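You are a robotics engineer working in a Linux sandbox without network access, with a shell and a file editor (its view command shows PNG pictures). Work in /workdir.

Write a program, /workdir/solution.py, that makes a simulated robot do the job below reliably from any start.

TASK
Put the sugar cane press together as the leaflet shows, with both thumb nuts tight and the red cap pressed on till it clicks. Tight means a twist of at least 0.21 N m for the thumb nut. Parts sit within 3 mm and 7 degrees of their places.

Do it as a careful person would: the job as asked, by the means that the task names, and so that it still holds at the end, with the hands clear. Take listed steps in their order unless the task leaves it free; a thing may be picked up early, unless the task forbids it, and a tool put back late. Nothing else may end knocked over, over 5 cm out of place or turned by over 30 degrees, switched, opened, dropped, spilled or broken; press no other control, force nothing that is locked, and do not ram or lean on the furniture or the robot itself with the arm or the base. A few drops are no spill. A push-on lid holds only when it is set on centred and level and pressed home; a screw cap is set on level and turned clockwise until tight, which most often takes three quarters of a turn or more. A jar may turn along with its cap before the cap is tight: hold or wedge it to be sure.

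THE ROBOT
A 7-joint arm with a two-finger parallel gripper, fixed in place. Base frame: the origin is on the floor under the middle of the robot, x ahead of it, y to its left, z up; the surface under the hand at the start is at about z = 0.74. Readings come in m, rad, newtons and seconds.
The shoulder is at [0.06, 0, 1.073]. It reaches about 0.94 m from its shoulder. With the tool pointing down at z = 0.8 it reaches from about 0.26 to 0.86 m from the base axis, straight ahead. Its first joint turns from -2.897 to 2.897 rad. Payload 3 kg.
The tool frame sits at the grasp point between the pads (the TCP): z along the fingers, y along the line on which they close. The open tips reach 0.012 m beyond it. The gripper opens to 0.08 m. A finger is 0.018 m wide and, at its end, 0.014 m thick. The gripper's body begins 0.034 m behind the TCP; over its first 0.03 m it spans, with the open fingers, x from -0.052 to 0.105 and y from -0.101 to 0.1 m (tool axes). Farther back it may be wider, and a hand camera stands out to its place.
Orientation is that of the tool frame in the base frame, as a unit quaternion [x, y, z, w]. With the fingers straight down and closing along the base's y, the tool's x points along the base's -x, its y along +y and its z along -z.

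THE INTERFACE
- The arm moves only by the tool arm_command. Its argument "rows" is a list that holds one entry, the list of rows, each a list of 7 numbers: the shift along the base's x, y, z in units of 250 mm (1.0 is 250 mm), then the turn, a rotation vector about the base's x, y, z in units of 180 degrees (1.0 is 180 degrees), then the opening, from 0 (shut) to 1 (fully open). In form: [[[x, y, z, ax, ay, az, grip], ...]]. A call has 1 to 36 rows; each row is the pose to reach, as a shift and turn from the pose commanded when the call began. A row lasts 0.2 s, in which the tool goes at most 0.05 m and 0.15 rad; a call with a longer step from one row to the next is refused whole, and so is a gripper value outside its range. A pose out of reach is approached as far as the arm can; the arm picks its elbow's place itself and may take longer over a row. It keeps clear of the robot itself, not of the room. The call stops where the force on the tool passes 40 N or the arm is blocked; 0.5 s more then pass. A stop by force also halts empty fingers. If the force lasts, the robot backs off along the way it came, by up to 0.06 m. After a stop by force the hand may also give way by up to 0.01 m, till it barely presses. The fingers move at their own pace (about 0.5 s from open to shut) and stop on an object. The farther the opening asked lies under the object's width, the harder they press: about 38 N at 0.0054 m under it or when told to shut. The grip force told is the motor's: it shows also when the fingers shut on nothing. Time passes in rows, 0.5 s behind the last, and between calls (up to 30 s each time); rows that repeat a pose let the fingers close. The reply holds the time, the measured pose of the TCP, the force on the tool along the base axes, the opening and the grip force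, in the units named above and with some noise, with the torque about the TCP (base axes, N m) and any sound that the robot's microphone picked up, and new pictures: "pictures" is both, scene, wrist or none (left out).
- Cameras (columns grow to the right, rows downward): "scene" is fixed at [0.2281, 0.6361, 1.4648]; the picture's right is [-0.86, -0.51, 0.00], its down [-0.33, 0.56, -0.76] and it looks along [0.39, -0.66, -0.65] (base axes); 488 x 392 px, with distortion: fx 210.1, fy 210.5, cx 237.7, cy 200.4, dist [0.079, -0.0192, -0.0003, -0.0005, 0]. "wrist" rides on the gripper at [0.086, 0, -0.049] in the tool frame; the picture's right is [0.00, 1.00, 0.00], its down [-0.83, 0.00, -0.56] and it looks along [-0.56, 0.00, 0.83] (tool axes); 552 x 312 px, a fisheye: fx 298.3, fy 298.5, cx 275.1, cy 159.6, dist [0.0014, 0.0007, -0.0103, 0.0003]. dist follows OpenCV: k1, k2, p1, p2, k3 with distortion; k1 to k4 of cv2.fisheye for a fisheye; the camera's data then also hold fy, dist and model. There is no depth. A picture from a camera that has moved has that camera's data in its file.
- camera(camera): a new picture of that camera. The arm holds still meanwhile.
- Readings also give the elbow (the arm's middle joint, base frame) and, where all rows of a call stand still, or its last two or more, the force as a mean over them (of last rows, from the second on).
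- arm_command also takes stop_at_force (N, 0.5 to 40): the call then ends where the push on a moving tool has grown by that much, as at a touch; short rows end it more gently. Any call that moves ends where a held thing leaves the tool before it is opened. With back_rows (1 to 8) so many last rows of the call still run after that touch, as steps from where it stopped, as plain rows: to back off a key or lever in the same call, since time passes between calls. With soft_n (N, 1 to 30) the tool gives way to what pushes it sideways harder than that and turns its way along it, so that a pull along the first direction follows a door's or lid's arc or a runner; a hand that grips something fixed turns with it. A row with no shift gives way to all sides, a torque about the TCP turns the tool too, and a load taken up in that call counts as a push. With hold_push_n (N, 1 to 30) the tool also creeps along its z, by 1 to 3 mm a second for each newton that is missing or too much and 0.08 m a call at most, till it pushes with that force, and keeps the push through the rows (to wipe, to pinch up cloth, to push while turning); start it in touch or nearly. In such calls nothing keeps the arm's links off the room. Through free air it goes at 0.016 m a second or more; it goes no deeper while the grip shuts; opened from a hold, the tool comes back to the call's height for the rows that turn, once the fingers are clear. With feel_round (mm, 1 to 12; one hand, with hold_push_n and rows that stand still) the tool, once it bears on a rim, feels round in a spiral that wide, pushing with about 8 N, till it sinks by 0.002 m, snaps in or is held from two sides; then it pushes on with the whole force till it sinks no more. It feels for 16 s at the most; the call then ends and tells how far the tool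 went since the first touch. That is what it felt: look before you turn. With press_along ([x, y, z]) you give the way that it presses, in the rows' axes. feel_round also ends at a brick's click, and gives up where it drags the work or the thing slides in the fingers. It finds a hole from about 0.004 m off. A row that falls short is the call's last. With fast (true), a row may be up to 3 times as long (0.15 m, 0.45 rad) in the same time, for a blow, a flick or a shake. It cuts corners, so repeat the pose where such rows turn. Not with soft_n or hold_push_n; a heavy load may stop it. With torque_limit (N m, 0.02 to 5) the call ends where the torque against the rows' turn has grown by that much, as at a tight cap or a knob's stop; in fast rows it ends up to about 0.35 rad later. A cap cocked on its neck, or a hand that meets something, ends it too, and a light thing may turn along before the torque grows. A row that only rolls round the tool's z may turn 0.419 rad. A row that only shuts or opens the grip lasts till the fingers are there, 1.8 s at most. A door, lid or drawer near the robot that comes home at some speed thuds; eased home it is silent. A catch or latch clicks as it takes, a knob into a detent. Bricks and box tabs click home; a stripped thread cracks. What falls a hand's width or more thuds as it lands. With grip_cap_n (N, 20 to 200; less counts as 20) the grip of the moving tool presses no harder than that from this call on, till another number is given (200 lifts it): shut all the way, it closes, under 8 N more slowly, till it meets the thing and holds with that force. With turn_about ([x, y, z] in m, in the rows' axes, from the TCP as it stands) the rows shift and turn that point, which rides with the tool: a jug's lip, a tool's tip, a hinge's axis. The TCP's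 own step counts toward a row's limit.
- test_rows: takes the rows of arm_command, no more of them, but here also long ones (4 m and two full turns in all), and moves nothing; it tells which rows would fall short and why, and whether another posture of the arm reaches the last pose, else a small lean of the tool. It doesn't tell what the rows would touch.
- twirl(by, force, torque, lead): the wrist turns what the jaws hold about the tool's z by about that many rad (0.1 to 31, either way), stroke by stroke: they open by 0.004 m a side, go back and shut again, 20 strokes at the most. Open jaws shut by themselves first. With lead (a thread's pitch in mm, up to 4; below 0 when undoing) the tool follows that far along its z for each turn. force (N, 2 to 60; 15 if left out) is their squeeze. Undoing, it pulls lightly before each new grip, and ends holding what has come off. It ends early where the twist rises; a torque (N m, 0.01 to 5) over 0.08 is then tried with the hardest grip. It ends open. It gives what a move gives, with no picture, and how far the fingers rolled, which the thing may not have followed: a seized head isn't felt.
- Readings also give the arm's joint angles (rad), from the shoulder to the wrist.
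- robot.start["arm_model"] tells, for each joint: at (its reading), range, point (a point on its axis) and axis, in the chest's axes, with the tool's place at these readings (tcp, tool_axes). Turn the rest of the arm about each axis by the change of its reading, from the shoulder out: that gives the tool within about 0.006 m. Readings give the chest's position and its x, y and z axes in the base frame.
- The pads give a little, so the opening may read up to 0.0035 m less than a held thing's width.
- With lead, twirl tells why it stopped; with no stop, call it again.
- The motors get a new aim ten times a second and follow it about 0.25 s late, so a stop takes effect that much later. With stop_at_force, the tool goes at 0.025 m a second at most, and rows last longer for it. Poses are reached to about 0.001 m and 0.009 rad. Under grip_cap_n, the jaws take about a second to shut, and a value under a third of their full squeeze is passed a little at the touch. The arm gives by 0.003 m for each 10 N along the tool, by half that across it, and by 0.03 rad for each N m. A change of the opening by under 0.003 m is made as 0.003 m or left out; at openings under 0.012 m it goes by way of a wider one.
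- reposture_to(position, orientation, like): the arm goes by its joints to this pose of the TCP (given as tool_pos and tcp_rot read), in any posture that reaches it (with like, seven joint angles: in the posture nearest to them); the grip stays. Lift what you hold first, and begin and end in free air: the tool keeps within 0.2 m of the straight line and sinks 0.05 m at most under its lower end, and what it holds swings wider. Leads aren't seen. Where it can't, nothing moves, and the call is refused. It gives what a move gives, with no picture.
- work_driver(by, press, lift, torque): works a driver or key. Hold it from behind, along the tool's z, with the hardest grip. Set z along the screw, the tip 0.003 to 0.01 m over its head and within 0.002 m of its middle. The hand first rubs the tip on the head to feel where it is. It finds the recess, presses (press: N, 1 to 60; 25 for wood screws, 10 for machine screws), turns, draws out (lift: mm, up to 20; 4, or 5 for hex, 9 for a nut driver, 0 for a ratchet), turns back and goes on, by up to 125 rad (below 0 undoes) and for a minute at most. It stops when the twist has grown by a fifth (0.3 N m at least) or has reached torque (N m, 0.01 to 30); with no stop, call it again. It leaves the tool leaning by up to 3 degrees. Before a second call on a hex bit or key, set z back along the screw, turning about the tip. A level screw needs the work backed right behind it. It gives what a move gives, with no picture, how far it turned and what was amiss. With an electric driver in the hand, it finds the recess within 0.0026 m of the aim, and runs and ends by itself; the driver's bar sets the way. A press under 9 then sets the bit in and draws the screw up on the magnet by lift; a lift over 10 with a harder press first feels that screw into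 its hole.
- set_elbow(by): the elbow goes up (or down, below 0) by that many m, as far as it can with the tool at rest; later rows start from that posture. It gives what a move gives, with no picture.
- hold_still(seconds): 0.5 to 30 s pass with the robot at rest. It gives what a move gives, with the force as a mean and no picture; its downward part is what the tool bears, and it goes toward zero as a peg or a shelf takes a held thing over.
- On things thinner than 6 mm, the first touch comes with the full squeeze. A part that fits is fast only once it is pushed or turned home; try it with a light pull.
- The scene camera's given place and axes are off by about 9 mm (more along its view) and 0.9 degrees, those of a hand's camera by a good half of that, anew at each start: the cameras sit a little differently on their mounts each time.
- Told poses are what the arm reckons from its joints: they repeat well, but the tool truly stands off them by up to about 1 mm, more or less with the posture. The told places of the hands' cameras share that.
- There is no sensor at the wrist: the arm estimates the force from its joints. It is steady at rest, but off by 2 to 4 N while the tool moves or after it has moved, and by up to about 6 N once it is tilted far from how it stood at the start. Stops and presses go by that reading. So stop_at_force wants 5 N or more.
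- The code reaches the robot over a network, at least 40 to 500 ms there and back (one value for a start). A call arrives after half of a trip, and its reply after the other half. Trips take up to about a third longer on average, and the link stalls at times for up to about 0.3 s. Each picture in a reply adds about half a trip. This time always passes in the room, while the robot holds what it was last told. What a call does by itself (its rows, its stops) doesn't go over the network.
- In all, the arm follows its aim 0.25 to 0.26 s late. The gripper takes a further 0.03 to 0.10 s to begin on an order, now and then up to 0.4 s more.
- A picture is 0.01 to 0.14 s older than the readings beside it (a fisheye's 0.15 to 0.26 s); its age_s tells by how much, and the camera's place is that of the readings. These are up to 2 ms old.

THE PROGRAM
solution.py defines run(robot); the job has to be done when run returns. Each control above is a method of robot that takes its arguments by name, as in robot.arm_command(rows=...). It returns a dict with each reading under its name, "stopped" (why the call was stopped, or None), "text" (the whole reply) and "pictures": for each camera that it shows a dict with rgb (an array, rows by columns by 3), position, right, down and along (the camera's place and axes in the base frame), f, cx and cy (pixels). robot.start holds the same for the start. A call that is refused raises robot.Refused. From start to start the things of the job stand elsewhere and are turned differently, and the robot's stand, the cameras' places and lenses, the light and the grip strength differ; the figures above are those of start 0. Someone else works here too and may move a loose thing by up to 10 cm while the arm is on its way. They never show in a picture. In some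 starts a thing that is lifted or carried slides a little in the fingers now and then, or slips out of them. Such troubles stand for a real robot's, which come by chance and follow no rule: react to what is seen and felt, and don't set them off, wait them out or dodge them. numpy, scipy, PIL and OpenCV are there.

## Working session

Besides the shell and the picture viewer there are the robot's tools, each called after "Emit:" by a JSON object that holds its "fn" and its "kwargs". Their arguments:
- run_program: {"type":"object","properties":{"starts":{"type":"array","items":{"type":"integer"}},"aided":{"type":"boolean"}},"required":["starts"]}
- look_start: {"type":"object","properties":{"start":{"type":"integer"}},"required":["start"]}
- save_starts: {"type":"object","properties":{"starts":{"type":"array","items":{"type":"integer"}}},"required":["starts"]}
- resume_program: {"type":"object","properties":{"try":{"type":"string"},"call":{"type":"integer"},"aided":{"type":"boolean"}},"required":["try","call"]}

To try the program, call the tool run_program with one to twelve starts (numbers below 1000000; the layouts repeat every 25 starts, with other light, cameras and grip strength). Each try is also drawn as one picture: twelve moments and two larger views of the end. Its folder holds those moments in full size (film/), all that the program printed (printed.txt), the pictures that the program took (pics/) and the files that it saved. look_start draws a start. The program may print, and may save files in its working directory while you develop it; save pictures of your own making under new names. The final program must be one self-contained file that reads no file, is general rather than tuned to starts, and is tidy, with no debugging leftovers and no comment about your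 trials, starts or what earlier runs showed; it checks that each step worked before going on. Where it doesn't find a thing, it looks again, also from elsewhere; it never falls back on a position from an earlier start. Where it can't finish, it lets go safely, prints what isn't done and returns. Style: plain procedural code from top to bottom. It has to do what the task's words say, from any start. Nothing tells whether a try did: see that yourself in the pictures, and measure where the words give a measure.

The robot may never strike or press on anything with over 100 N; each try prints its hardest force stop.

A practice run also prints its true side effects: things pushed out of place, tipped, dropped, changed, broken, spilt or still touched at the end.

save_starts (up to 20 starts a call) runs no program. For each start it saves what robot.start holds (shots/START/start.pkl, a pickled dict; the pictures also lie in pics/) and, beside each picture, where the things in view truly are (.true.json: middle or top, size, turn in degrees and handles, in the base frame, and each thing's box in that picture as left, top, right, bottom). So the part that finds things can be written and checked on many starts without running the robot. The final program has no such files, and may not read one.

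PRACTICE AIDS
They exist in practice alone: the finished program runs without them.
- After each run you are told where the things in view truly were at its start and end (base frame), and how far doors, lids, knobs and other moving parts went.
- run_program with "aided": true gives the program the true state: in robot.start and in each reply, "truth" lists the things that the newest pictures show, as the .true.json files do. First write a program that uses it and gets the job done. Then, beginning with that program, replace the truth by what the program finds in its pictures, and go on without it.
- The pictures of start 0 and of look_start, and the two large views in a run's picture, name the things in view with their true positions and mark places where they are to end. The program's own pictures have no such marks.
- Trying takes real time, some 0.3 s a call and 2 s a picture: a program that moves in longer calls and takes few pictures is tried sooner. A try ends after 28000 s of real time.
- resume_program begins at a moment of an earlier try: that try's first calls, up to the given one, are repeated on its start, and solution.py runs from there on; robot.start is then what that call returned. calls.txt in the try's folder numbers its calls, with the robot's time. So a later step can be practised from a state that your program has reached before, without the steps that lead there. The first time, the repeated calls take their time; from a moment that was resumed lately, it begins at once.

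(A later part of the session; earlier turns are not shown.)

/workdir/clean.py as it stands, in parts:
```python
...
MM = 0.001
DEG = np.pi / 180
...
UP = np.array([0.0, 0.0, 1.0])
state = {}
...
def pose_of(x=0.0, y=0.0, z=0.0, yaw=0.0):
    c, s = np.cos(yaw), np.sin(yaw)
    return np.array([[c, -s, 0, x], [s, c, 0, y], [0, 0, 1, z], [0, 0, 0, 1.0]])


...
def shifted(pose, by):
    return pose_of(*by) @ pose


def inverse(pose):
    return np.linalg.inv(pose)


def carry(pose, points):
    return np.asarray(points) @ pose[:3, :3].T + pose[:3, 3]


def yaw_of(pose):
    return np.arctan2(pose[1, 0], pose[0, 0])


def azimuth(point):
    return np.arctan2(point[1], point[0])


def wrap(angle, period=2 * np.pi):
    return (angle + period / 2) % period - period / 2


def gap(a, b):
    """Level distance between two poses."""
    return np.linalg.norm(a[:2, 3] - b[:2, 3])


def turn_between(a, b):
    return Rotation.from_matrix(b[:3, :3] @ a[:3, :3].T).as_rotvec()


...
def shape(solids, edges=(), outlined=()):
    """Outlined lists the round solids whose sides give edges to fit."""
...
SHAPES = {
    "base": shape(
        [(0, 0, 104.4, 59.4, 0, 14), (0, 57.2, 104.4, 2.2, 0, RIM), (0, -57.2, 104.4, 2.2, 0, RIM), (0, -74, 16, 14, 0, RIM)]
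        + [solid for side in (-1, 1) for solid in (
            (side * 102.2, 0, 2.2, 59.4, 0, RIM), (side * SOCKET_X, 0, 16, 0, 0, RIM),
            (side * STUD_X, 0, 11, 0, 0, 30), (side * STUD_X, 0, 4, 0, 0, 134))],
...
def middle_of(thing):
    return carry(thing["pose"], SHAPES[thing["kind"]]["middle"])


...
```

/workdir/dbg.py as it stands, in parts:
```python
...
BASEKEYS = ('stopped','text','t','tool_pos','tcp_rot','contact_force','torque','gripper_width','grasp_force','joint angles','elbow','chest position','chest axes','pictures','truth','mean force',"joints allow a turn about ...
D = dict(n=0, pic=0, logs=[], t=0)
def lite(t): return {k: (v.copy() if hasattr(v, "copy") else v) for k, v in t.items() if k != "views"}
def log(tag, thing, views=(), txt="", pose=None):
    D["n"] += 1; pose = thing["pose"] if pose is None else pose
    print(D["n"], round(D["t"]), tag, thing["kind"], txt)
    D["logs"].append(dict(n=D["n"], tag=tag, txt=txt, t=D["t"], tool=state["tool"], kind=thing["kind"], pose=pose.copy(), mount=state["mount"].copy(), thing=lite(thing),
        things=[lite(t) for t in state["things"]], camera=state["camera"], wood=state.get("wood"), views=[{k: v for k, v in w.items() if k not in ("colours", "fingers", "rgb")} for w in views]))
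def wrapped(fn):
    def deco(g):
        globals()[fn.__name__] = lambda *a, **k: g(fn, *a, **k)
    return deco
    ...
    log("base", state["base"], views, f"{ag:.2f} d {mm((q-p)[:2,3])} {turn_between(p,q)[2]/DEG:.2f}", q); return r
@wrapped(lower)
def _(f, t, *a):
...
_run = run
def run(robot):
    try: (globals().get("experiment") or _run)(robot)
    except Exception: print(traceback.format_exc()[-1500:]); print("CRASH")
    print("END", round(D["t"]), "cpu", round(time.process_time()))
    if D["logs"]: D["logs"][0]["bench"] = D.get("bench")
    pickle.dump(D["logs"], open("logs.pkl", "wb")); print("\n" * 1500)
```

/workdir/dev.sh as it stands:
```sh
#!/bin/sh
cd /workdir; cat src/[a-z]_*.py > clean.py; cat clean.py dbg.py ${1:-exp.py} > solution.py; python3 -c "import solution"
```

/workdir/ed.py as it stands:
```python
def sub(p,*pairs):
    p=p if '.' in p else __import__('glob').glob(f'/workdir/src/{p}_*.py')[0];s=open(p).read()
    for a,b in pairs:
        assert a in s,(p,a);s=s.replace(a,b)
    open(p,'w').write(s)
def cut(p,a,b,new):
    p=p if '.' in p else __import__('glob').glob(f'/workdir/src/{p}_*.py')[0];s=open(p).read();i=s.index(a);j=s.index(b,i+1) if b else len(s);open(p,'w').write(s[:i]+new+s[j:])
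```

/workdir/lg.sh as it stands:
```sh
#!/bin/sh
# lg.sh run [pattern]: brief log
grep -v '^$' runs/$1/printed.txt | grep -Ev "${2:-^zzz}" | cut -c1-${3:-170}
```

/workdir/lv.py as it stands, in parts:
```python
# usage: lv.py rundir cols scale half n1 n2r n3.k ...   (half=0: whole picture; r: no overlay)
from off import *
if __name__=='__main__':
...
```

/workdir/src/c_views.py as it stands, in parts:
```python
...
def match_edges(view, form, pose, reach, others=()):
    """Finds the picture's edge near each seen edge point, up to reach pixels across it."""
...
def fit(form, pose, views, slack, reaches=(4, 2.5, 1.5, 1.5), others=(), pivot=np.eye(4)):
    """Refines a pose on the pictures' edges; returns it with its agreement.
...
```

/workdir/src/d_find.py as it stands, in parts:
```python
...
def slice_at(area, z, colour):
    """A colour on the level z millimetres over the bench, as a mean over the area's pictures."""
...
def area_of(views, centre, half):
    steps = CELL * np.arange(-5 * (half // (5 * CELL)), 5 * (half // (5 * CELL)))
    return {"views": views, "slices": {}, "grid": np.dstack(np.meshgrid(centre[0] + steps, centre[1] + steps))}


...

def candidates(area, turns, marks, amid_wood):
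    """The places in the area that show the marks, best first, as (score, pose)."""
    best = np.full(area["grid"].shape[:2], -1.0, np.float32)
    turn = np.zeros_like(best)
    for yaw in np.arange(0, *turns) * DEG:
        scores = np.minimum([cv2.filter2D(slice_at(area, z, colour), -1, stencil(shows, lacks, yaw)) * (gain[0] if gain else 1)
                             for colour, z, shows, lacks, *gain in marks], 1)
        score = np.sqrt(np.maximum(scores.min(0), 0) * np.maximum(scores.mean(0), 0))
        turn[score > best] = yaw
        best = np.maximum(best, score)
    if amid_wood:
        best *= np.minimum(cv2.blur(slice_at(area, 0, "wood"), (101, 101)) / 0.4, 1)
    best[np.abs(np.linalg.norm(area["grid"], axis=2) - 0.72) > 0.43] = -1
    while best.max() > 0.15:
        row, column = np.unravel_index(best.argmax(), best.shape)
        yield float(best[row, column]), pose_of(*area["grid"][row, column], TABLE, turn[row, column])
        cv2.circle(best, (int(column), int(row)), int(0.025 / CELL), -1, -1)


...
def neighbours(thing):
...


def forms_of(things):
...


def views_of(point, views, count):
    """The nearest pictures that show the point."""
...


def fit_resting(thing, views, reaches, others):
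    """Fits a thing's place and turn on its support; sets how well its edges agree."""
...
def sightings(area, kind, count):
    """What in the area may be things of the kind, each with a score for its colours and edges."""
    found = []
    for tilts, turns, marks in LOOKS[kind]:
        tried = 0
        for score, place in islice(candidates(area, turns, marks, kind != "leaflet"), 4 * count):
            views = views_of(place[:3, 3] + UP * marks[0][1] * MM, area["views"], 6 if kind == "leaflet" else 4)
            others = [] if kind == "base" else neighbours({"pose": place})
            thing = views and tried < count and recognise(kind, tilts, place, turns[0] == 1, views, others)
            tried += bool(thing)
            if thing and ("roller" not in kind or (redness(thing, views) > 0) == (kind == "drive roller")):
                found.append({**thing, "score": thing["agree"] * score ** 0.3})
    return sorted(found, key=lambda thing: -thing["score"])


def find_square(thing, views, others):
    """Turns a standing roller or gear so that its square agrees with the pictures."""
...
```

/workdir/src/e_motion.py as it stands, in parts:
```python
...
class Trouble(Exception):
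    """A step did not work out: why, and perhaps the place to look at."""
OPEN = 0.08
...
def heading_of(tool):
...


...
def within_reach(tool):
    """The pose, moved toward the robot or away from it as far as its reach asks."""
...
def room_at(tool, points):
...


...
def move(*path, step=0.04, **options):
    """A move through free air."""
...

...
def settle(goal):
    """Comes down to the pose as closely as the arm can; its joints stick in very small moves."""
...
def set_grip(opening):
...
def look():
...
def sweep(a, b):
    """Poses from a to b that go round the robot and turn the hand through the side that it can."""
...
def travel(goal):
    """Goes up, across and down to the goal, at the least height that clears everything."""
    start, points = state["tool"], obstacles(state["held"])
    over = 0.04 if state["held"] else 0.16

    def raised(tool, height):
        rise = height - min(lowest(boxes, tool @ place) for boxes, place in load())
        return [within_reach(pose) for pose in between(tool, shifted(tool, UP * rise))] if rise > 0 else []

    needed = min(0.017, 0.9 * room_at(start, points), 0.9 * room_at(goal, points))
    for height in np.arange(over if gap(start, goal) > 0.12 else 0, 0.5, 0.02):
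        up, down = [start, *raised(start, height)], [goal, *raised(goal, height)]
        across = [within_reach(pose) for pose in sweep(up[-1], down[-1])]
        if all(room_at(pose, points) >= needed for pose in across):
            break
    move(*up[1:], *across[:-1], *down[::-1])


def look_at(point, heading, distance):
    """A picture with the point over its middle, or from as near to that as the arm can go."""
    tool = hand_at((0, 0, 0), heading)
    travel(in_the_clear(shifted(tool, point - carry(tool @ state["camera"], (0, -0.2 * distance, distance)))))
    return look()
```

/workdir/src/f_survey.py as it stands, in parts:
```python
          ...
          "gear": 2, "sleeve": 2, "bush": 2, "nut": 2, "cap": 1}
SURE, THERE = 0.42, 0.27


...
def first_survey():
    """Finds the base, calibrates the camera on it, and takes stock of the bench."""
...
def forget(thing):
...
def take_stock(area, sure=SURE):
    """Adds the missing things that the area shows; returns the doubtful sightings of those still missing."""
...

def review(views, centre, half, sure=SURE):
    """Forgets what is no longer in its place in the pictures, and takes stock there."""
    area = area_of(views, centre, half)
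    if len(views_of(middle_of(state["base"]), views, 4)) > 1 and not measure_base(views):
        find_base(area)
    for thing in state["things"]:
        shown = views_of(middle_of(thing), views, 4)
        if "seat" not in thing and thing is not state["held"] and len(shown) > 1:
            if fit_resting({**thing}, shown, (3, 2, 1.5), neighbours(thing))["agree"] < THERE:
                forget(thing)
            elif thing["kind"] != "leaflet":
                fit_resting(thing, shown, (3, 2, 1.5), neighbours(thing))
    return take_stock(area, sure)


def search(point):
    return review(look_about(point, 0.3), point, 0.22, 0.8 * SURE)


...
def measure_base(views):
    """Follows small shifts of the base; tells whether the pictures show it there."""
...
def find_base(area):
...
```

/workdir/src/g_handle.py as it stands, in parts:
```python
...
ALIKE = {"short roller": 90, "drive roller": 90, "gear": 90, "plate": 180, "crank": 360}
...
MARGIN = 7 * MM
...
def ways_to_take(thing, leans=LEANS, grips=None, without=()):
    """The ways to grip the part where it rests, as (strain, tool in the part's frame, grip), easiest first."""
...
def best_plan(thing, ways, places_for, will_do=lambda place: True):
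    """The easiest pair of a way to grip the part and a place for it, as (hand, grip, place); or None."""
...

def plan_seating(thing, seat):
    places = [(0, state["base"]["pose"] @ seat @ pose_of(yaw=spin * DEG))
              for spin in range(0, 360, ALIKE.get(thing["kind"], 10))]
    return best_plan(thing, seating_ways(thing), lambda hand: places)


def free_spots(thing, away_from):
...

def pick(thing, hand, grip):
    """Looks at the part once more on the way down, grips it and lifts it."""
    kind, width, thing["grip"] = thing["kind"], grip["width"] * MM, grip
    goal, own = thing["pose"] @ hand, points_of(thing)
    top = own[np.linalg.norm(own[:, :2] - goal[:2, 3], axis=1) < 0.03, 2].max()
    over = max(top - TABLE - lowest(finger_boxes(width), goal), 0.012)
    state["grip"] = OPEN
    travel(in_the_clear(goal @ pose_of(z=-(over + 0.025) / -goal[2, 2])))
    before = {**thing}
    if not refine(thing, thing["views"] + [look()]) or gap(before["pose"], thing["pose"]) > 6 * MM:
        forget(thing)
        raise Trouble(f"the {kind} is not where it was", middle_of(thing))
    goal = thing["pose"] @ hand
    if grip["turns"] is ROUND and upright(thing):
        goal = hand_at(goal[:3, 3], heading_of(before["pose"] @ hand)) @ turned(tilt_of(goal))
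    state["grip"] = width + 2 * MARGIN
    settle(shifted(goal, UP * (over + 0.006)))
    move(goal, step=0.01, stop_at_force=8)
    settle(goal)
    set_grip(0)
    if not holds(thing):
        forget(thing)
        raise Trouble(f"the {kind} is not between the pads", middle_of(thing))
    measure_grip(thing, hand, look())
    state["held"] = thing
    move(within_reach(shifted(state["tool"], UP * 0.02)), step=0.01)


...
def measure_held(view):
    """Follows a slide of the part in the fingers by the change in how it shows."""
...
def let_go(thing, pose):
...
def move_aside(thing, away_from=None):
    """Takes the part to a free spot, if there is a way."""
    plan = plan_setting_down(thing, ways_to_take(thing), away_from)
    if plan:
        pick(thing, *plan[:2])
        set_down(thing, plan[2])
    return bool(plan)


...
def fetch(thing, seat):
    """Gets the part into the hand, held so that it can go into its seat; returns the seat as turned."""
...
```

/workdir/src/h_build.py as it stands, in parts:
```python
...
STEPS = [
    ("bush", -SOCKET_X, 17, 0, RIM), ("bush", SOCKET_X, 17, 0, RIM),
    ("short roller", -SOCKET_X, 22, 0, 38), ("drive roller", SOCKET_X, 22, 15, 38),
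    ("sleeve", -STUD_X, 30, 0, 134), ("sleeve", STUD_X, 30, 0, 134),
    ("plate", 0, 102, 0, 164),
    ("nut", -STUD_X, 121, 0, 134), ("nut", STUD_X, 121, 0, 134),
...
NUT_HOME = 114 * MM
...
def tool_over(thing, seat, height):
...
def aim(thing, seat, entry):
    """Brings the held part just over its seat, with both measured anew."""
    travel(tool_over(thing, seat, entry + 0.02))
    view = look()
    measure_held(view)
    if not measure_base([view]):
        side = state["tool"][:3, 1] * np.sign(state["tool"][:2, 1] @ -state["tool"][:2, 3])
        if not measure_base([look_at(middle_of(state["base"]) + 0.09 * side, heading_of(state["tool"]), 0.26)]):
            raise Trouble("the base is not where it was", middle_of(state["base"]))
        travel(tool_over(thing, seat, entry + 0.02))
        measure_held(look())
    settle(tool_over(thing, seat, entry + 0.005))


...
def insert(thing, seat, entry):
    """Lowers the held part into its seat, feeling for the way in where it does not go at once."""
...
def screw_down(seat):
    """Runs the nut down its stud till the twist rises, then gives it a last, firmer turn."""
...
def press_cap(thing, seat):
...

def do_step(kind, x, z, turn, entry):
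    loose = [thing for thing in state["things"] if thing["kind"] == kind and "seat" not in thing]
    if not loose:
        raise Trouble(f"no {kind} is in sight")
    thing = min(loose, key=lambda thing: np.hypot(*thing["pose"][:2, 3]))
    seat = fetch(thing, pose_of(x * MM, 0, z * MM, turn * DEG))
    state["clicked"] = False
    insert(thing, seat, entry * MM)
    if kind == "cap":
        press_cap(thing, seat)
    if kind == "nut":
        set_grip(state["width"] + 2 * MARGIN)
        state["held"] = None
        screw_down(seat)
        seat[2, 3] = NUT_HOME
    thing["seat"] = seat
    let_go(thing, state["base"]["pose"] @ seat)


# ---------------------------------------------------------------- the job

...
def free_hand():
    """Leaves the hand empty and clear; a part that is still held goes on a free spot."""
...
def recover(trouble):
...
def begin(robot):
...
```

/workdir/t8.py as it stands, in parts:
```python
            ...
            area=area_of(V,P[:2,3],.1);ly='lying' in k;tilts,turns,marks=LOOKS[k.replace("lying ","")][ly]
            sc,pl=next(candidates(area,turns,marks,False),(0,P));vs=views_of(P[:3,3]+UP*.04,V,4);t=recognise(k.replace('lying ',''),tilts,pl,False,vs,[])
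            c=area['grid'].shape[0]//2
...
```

```bash
cd /workdir && ls -l --time-style=full-iso runs/025_start3/pics | sed -n '2p;$p'; ls -l --time-style=full-iso runs/025_start24/pics | sed -n '2p;$p'; ls -l --time-style=full-iso runs/025_start*/printed.txt;  ./lg.sh 025_start24 'twirl|base base 0.[5-9]|located [a-z ]* 0.[4-9]./0.[4-9]' | head -42; python3 lv.py 025_start3 3 0.8 0 15r 21r 24r 27r 30r 35r; cp pics/m.png pics/a.png
```

```text
-rw-r--r-- 1 agent agent    275 1970-01-01 00:00:00.000000000 +0000 000_scene.json
-rw-r--r-- 1 agent agent 240499 1970-01-01 00:00:00.000000000 +0000 439_wrist.png
-rw-r--r-- 1 agent agent    277 1970-01-01 00:00:00.000000000 +0000 000_scene.json
-rw-r--r-- 1 agent agent 257657 1970-01-01 00:00:00.000000000 +0000 469_wrist.png
-rw-r--r-- 1 agent agent  9036 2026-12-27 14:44:48.936577056 +0000 runs/025_start24/printed.txt
-rw-r--r-- 1 agent agent 14244 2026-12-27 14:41:41.488585474 +0000 runs/025_start3/printed.txt
1 67 stock base cpu 63 missing [] leaflet 0.80; holder 0.76; drive roller 0.63 [664.4 208.1  22.2] up 0.00 yaw 9; short roller 0.51; plate 0.82; crank 0.65; gear 0.78; ge
4 112 gripped bush w 27.3 lean 0 0.87 F 41 at [-0.6 -0.  23.1]
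5 121 held bush 0.80 d [-0.1  0.  -0. ] rot [-0.  -0.3 -0. ]  
7 123 down bush True from [-23.9   0.2  30.7] to [-23.8   0.4  16.3] lean 0
10 142 gripped bush w 27.1 lean -0 0.84 F 41 at [-0.2 -0.  22.6]
11 148 held bush 0.85 d [-0.1  0.   0. ] rot [-0.  -0.4  0. ]  
13 151 down bush True from [24.1 -0.1 30.2] to [24.4 -0.3 16.6] lean -0
16 168 gripped short roller w 8.1 lean 0 0.76 F 41 at [  0.1  -0.1 108. ]
17 175 held short roller 0.61 d [ 0.4  0.  -0. ] rot [ 0.  -0.8 -0. ]  
19 180 down short roller True from [-24.   -0.5  43.1] to [-23.9   0.   22. ] lean 0
22 208 gripped drive roller w 7.7 lean 0 0.68 F 41 at [113.8   0.4   5.3]
23 214 held drive roller 0.76 d [ 0.1 -0.1 -0.4] rot [ 0.  -0.4  0. ]  
24 220 set down drive roller [562.5 415.1  22.2] up 0.00 yaw 90 tilt 90 lean 0
25 223 located drive roller 0.36/0.36 d [-0.5 -0.3] -2
27 241 gripped drive roller w 7.9 lean -0 0.61 F 41 at [114.6  -0.2   3.3]
28 244 held drive roller 0.71 d [-0.2  0.1 -0.2] rot [-0.  -0.7  0. ]  
29 249 set down drive roller [562.5 415.1  22.2] up 0.00 yaw 90 tilt 90 lean -0
31 258 located drive roller 0.46/0.38 d [0.7 0.3] 0
32 265 gripped drive roller w 7.9 lean 35 0.41 F 41 at [93.6 -0.3 68.5]
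33 275 held drive roller 0.68 d [-0.7  0.1  0.9] rot [0.  0.3 0. ]  
34 275 base base 0.00 d [0. 0.] 0.00
35 280 base base 0.44 d [ 0.2 -0.1] -0.06
36 284 held drive roller 0.67 d [-0.7  0.1  0.9] rot [0.  0.3 0. ]  
37 288 down drive roller True from [24.  -0.1 42.7] to [24.8  0.5 30. ] lean -55
38 291 held drive roller 0.67 d [-0.7  0.1  0.8] rot [0.  0.1 0. ]  
39 291 base base 0.00 d [0. 0.] 0.00
40 296 base base 0.43 d [ 0.1 -0.2] 0.08
41 300 held drive roller 0.67 d [-0.8  0.1  0.8] rot [0.  0.2 0. ]  
42 303 down drive roller True from [24.   0.1 43. ] to [24.5  0.7 28.8] lean -55
  * 320 the tool went since the first touch [0.0037, 0.0035, -0.0044]
43 321 down drive roller True from [24.9  3.6 23.1] to [25.3  2.8 23. ] lean -55
46 342 gripped sleeve w 21.1 lean -0 0.63 F 41 at [ 0.1  0.3 72.7]
47 348 held sleeve 0.80 d [ 0.4 -0.  -0.2] rot [ 0.  -0.1  0. ]  
49 354 down sleeve True from [-80.4   0.3 139.2] to [-80.1   0.3  30.3] lean -0
52 373 gripped sleeve w 20.9 lean -0 0.71 F 41 at [-0.3  0.1 73.7]
53 380 held sleeve 0.79 d [-0.2 -0.1  0.2] rot [-0.   0.5 -0. ]  
55 389 down sleeve True from [ 79.5   0.2 139. ] to [79.7  0.2 30.1] lean 0
58 411 gripped plate w 39.8 lean -0 0.49 F 41 at [15.3 -0.3 13.5]
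59 424 held plate 0.58 d [-1.   0.2  0.3] rot [-0.  -1.2 -0. ] SLID 
60 424 base base 0.00 d [0. 0.] 0.00
61 426 base base 0.27 d [0.2 0.1] -0.03
plate: the base is not where it was
```

View /workdir/pics/m.png

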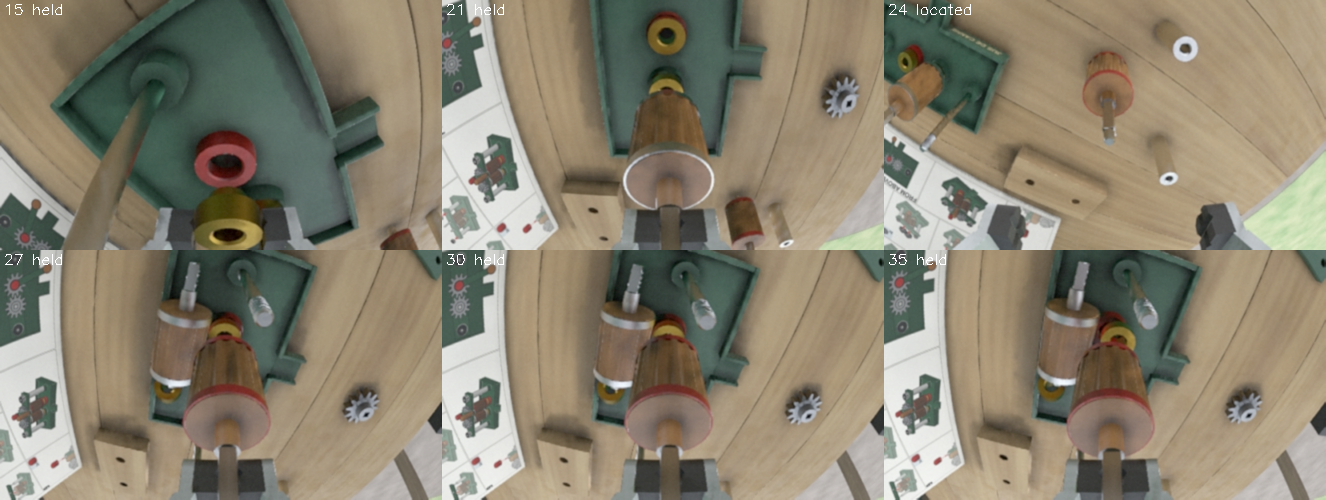

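```bash
cd /workdir && python3 - <<'E'
from ed import *
cut('e','    needed = min(0.017','def look_at','''    in_place = gap(start, goal) < 0.01 and np.linalg.norm(turn_between(start, goal)) < 8 * DEG
    for height in np.arange(over if gap(start, goal) > 0.12 else 0, 0.5, 0.02):
        up, down = [start, *raised(start, height)], [goal, *raised(goal, height)]
        across = [within_reach(pose) for pose in sweep(up[-1], down[-1])]
        if in_place or all(room_at(pose, points) > 0.013 for pose in [up[-1], *across]):
            break
    move(*up[1:], *up[1:][-1:], *across[:-1], *down[1:][-1:], *down[::-1])


''')
sub('d',('''    return {"views": views, "slices": {}, "grid": np.dstack(np.meshgrid(centre[0] + steps, centre[1] + steps))}
''','''    area = {"views": views, "slices": {}, "grid": np.dstack(np.meshgrid(centre[0] + steps, centre[1] + steps))}
    wood = cv2.findNonZero(cv2.erode((slice_at(area, 0, "wood") > 0.6).astype(np.uint8), np.ones((7, 7))))
    area["on bench"] = np.zeros(area["grid"].shape[:2], np.float32)
    if wood is not None:
        cv2.fillConvexPoly(area["on bench"], cv2.convexHull(wood), 1)
    return area
'''),('turns, marks, amid_wood)','turns, marks)'),('''    if amid_wood:
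        best *= np.minimum(cv2.blur(slice_at(area, 0, "wood"), (101, 101)) / 0.4, 1)
    best[np.abs(np.linalg.norm(area["grid"], axis=2) - 0.72) > 0.43] = -1
''','''    best *= area["on bench"] * (np.abs(np.linalg.norm(area["grid"], axis=2) - 0.72) < 0.43)
'''),(', marks, kind != "leaflet")',', marks)'))
cut('f','def review','def search','''def in_place(thing, views):
    """Whether the pictures show a fitted part in its seat, or too little of it to tell."""
    form, others = SHAPES[thing["kind"]], forms_of(neighbours(thing))
    seen = sum(len(match_edges(view, form, thing["pose"], 1.5, others)[0]) for view in views)
    return seen < 50 * len(views) or fit(form, thing["pose"], views, IN_SEAT, (2.5, 1.5), others)[1] > THERE


def review(views, centre, half, sure=SURE):
    """Forgets what is no longer in its place in the pictures, and takes stock there."""
    area = area_of(views, centre, half)
    if len(views_of(middle_of(state["base"]), views, 4)) > 1 and not measure_base(views):
        find_base(area)
    for thing in state["things"][:0:-1]:
        shown = views_of(middle_of(thing), views, 4)
        if len(shown) < 2:
            continue
        if "seat" in thing:
            if not in_place(thing, shown):
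                forget(thing)
        elif fit_resting({**thing}, shown, (3, 2, 1.5), neighbours(thing))["agree"] < THERE:
            forget(thing)
        elif thing["kind"] != "leaflet":
            fit_resting(thing, shown, (3, 2, 1.5), neighbours(thing))
    return take_stock(area, sure)


''')
sub('f',('SURE, THERE = 0.42, 0.27','SURE, THERE = 0.42, 0.27\nIN_SEAT = (0.5 * MM, 0.5 * MM, 0.5 * MM, 0.005, 0.005, 0.03)'))
sub('g',('''def plan_seating(thing, seat):
    places = [(0, state["base"]["pose"] @ seat @ pose_of(yaw=spin * DEG))
              for spin in range(0, 360, ALIKE.get(thing["kind"], 10))]
''','''def plan_seating(thing, seat):
    """A roller may also go in turned the wrong way, as it can be turned in its bush afterwards."""
    alike = ALIKE.get(thing["kind"], 10)
    places = [(3 * (spin % alike > 0), state["base"]["pose"] @ seat @ pose_of(yaw=spin * DEG))
              for spin in range(0, 360, 15 if "roller" in thing["kind"] else alike)]
'''),('''def pick(thing, hand, grip):
    """Looks at the part once more on the way down, grips it and lifts it."""''','''def grasp(thing, hand, grip):
    """Looks at the part once more on the way down and grips it."""'''),
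('''    state["held"] = thing
    move(within_reach(shifted(state["tool"], UP * 0.02)), step=0.01)
''','''    state["held"] = thing
'''),('pick(thing, *plan[:2])','grasp(thing, *plan[:2])'))
cut('h','    if not measure_base([view]):\n        side','    settle(tool_over','''    if not measure_base([view]):
        side, heading = state["tool"][:3, 1] * np.sign(state["tool"][:2, 1] @ -state["tool"][:2, 3]), heading_of(state["tool"])
        if not any(measure_base([look_at(middle_of(state["base"]) + by * side, heading, 0.26)]) for by in (0.09, -0.09)):
            raise Trouble("the base is not where it was", middle_of(state["base"]))
        travel(tool_over(thing, seat, entry + 0.02))
        measure_held(look())
''')
cut('h','def do_step','# ---------------------------------------------------------------- the job','''def fitted(number):
    return next((thing for thing in state["things"] if thing.get("step") == number), None)


def turn_spindle(roller, turn):
    """Turns a fitted roller till its square stands as the leaflet shows."""
    for _ in range(3):
        top = carry(roller["pose"], (0, 0, 0.11))
        state["grip"] = OPEN
        roller["views"] = [look_at(top, azimuth(top) + side * DEG, 0.12) for side in (-20, 40)]
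        find_square(roller, roller["views"], neighbours(roller))
        off = wrap(yaw_of(state["base"]["pose"]) + turn - yaw_of(roller["pose"]), np.pi / 2)
        roller["seat"] = inverse(state["base"]["pose"]) @ roller["pose"]
        plan = best_plan(roller, ways_to_take(roller, [0], 1), lambda hand: [(0, roller["pose"] @ pose_of(yaw=off))])
        if abs(off) < 3.5 * DEG or not plan:
            return
        grasp(roller, *plan[:2])
        move(plan[2] @ inverse(roller["in hand"]))
        roller["seat"] = inverse(state["base"]["pose"]) @ plan[2]
        let_go(roller, plan[2])


def check_press(thing):
    """A look at the part just fitted and at those fitted before."""
    state["grip"] = OPEN
    view = look_at(middle_of(thing), heading_of(state["tool"]), 0.22)
    measure_base([view])
    for other in state["things"]:
        if "step" in other and not in_place(other, [view]):
            raise Trouble(f"the {other['kind']} does not show in its seat", middle_of(other))


def do_step(number):
    kind, x, z, turn, entry = STEPS[number]
    loose = [thing for thing in state["things"] if thing["kind"] == kind and "seat" not in thing]
    if not loose:
        raise Trouble(f"no {kind} is in sight")
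    if kind == "gear":
        turn_spindle(fitted(2 + (x > 0)), turn * DEG)
    thing = min(loose, key=lambda thing: np.hypot(*thing["pose"][:2, 3]))
    seat = fetch(thing, pose_of(x * MM, 0, z * MM, turn * DEG))
    state["clicked"] = False
    insert(thing, seat, entry * MM)
    if kind == "cap":
        press_cap(thing, seat)
    if kind == "nut":
        set_grip(state["width"] + 2 * MARGIN)
        state["held"] = None
        screw_down(seat)
        seat[2, 3] = NUT_HOME
    thing.update(seat=seat, step=number)
    let_go(thing, state["base"]["pose"] @ seat)
    check_press(thing)


''')
cut('h','def run(robot)',None,'''def steps_left():
    return [number for number in range(len(STEPS)) if not fitted(number)]


def run(robot):
    begin(robot)
    trouble, setbacks = None, [0] * len(STEPS)
    while (steps_left() or trouble) and max(setbacks) < 6:
        try:
            if "base" not in state:
                first_survey()
            elif trouble:
                recover(trouble)
            trouble = None
            if steps_left():
                do_step(steps_left()[0])
        except (Trouble, robot.Refused) as error:
            print("Setback:", error.args[0])
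            trouble = error
            setbacks[min(steps_left(), default=-1)] += 1
    try:
        free_hand()
    except (Trouble, robot.Refused) as error:
        print("Setback while letting go:", error.args[0])
    left = [STEPS[number][0] for number in steps_left()]
    print("Not done: " + ", ".join(left) if left else "The press is together.")
''')
sub('dbg.py',('''@wrapped(lower)''','''@wrapped(in_place)
def _(f, t, views):
    D["fit"] = None; r = f(t, views); D.setdefault("ip", []).append(f"{t['kind'][:4]} {D['fit'][1]:.2f}" if D["fit"] else f"{t['kind'][:4]} -")
    if not r: log("absent", t, views, D["ip"][-1])
    return r
@wrapped(check_press)
def _(f, t):
    D["ip"] = []
    try: f(t)
    finally: log("check", t, [D["view"]], " ".join(D["ip"]))
@wrapped(find_square)
def _(f, t, views, others):
    p = t["pose"]; f(t, views, others)
    if "seat" in t: log("square", t, views, f"{turn_between(p, t['pose'])[2]/DEG:.1f}")
@wrapped(lower)'''),('''    pickle.dump(D["logs"]''','''    print("real", round(time.time() - T0))
    pickle.dump(D["logs"]'''),('D = dict(','T0 = time.time()\nD = dict('))
E
sed -i 's/turns,marks,False)/turns,marks)/' t8.py; ./dev.sh; grep -n "def ways_to_take" -A3 src/g_handle.py | head -3
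```

```text
49:def ways_to_take(thing, leans=LEANS, grips=None, without=()):
50-    """The ways to grip the part where it rests, as (strain, tool in the part's frame, grip), easiest first."""
51-    pose, own, ways = thing["pose"], points_of(thing), []
```

```bash
cd /workdir && wc -l src/*.py solution.py && cat src/h_build.py
```

```text
    66 src/a_head.py
   175 src/b_shapes.py
   190 src/c_views.py
   230 src/d_find.py
   244 src/e_motion.py
   144 src/f_survey.py
   288 src/g_handle.py
   224 src/h_build.py
  1661 solution.py
  3222 total


# ---------------------------------------------------------------- the steps of the leaflet
# Each: the part, its seat in the base's frame (x, z, turn), and the height where it first meets the press.

STEPS = [
    ("bush", -SOCKET_X, 17, 0, RIM), ("bush", SOCKET_X, 17, 0, RIM),
    ("short roller", -SOCKET_X, 22, 0, 38), ("drive roller", SOCKET_X, 22, 15, 38),
    ("sleeve", -STUD_X, 30, 0, 134), ("sleeve", STUD_X, 30, 0, 134),
    ("plate", 0, 102, 0, 164),
    ("nut", -STUD_X, 121, 0, 134), ("nut", STUD_X, 121, 0, 134),
    ("gear", -SOCKET_X, 116, 0, 138), ("gear", SOCKET_X, 116, 15, 164),
    ("crank", SOCKET_X, 139.5, -75, 164),
    ("cap", SOCKET_X, 155, 0, 164),
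]
NUT_HOME = 114 * MM
DEPTH_SLACK = 4.5 * MM


def height_of(thing):
    return (state["tool"] @ thing["in hand"])[2, 3] - TABLE


def tool_over(thing, seat, height):
    return state["base"]["pose"] @ shifted(seat, UP * (height - seat[2, 3])) @ inverse(thing["in hand"])


def aim(thing, seat, entry):
    """Brings the held part just over its seat, with both measured anew."""
    travel(tool_over(thing, seat, entry + 0.02))
    view = look()
    measure_held(view)
    if not measure_base([view]):
        side, heading = state["tool"][:3, 1] * np.sign(state["tool"][:2, 1] @ -state["tool"][:2, 3]), heading_of(state["tool"])
        if not any(measure_base([look_at(middle_of(state["base"]) + by * side, heading, 0.26)]) for by in (0.09, -0.09)):
            raise Trouble("the base is not where it was", middle_of(state["base"]))
        travel(tool_over(thing, seat, entry + 0.02))
        measure_held(look())
    settle(tool_over(thing, seat, entry + 0.005))


def lower(thing, height, force=8):
    """Lowers the held part till it touches; tells whether it has touched."""
    stopped = glide([shifted(state["tool"], UP * (height - height_of(thing)))], step=0.01, stop_at_force=force)
    if not holds(thing):
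        raise Trouble(f"the {thing['kind']} has left the fingers")
    return bool(stopped)


def insert(thing, seat, entry):
    """Lowers the held part into its seat, feeling for the way in where it does not go at once."""
    floor = seat[2, 3] - DEPTH_SLACK - 3 * MM
    for feels in (0, 2, 2):
        aim(thing, seat, entry)
        for feel in range(feels + 1):
            if feel:
                send([state["tool"]] * 3, hold_push_n=8, feel_round=4, press_along=[0, 0, -1])
            if not lower(thing, floor):
                raise Trouble(f"the {thing['kind']} meets no seat", middle_of(state["base"]))
            if height_of(thing) < seat[2, 3] + DEPTH_SLACK:
                return
        move(shifted(state["tool"], UP * (entry + 0.02 - height_of(thing))), step=0.01)
    raise Trouble(f"the {thing['kind']} does not go in")


def screw_down(seat):
    """Runs the nut down its stud till the twist rises, then gives it a last, firmer turn."""
    def twirl(height, by, torque):
        state["grip"] = GRIPS["nut"][0]["width"] * MM + 2 * MARGIN
        goal = hand_at(carry(state["base"]["pose"], (seat[0, 3], 0, height)), heading_of(state["tool"]))
        move(shifted(goal, UP * max(0, state["tool"][2, 3] - goal[2, 3])))
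        settle(goal)
        reply = note(state["robot"].twirl(by=by, force=30, torque=torque, lead=1.25))
        if state["width"] < 0.03:
            raise Trouble("the nut has left the stud")
        return "twist" in (reply["stopped"] or ""), reply["fingers rolled"]

    for _ in range(12):
        if twirl(135.5 * MM, 9.0, 0.26)[0]:
            twirl(134 * MM, 1.2, 0.4)
            tight, rolled = twirl(134 * MM, 2.0, 0.26)
            if tight and rolled < 1.0:
                return
    raise Trouble("the nut does not come tight")


def press_cap(thing, seat):
    for force in (15, 22, 30):
        if not state["clicked"]:
            lower(thing, seat[2, 3] - 0.01, force)
    if not state["clicked"]:
        raise Trouble("the cap does not click")


def fitted(number):
    return next((thing for thing in state["things"] if thing.get("step") == number), None)


def turn_spindle(roller, turn):
    """Turns a fitted roller till its square stands as the leaflet shows."""
    for _ in range(3):
        top = carry(roller["pose"], (0, 0, 0.11))
        state["grip"] = OPEN
        roller["views"] = [look_at(top, azimuth(top) + side * DEG, 0.12) for side in (-20, 40)]
        find_square(roller, roller["views"], neighbours(roller))
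        off = wrap(yaw_of(state["base"]["pose"]) + turn - yaw_of(roller["pose"]), np.pi / 2)
        roller["seat"] = inverse(state["base"]["pose"]) @ roller["pose"]
        plan = best_plan(roller, ways_to_take(roller, [0], 1), lambda hand: [(0, roller["pose"] @ pose_of(yaw=off))])
        if abs(off) < 3.5 * DEG or not plan:
            return
        grasp(roller, *plan[:2])
        move(plan[2] @ inverse(roller["in hand"]))
        roller["seat"] = inverse(state["base"]["pose"]) @ plan[2]
        let_go(roller, plan[2])


def check_press(thing):
    """A look at the part just fitted and at those fitted before."""
    state["grip"] = OPEN
    view = look_at(middle_of(thing), heading_of(state["tool"]), 0.22)
    measure_base([view])
    for other in state["things"]:
        if "step" in other and not in_place(other, [view]):
            raise Trouble(f"the {other['kind']} does not show in its seat", middle_of(other))


def do_step(number):
    kind, x, z, turn, entry = STEPS[number]
    loose = [thing for thing in state["things"] if thing["kind"] == kind and "seat" not in thing]
    if not loose:
        raise Trouble(f"no {kind} is in sight")
    if kind == "gear":
        turn_spindle(fitted(2 + (x > 0)), turn * DEG)
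    thing = min(loose, key=lambda thing: np.hypot(*thing["pose"][:2, 3]))
    seat = fetch(thing, pose_of(x * MM, 0, z * MM, turn * DEG))
    state["clicked"] = False
    insert(thing, seat, entry * MM)
    if kind == "cap":
        press_cap(thing, seat)
    if kind == "nut":
        set_grip(state["width"] + 2 * MARGIN)
        state["held"] = None
        screw_down(seat)
        seat[2, 3] = NUT_HOME
    thing.update(seat=seat, step=number)
    let_go(thing, state["base"]["pose"] @ seat)
    check_press(thing)


# ---------------------------------------------------------------- the job

def rise(height):
    glide([within_reach(shifted(state["tool"], UP * max(0.0, TABLE + height - state["tool"][2, 3])))], step=0.015)


def unwind():
    """Brings the arm back to its usual posture if its joints have wound round."""
    if np.abs(state["joints"][[2, 4]]).max() > 1.4:
        rise(0.33)
        angle = azimuth(state["tool"][:3, 3] - state["shoulder"])
        goal = hand_at(state["shoulder"] + (0.5 * np.cos(angle), 0.5 * np.sin(angle), 0.08), angle)
        note(state["robot"].reposture_to(position=goal[:3, 3].tolist(), like=[angle, -0.1, 0, 2.0, 0, 1.2, 0],
                                         orientation=Rotation.from_matrix(goal[:3, :3]).as_quat().tolist()))


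def free_hand():
    """Leaves the hand empty and clear; a part that is still held goes on a free spot."""
    thing = state["held"]
    if thing and holds(thing):
        rise(0.19 + state["tool"][2, 3] - TABLE - height_of(thing))
        unwind()
        plan = plan_setting_down({**thing, "pose": state["tool"] @ thing["in hand"]}, [(0, inverse(thing["in hand"]), thing["grip"])])
        if plan:
            return set_down(thing, plan[2])
    if thing:
        forget(thing)
    state["held"] = None
    set_grip(state["width"] + MARGIN)
    rise(0.24)
    unwind()


def recover(trouble):
    point = trouble.args[1] if len(trouble.args) > 1 else state["tool"][:3, 3]
    free_hand()
    look_again(search(point))


def begin(robot):
    start = robot.start
    state.clear()
    state.update({"robot": robot, "grip": OPEN, "held": None, "things": [], "mount": np.zeros(6), "clicked": False,
                  "shoulder": np.array(start["chest position"]) + start["arm_model"]["point"][0],
                  "mid roll": np.mean(start["arm_model"]["range"][6])})
    note(start)
    state["camera"] = inverse(state["tool"]) @ camera_told(start["pictures"]["wrist"])


def steps_left():
    return [number for number in range(len(STEPS)) if not fitted(number)]


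def run(robot):
    begin(robot)
    trouble, setbacks = None, [0] * len(STEPS)
    while (steps_left() or trouble) and max(setbacks) < 6:
        try:
            if "base" not in state:
                first_survey()
            elif trouble:
                recover(trouble)
            trouble = None
            if steps_left():
                do_step(steps_left()[0])
        except (Trouble, robot.Refused) as error:
            print("Setback:", error.args[0])
            trouble = error
            setbacks[min(steps_left(), default=-1)] += 1
    try:
        free_hand()
    except (Trouble, robot.Refused) as error:
        print("Setback while letting go:", error.args[0])
    left = [STEPS[number][0] for number in steps_left()]
    print("Not done: " + ", ".join(left) if left else "The press is together.")
```

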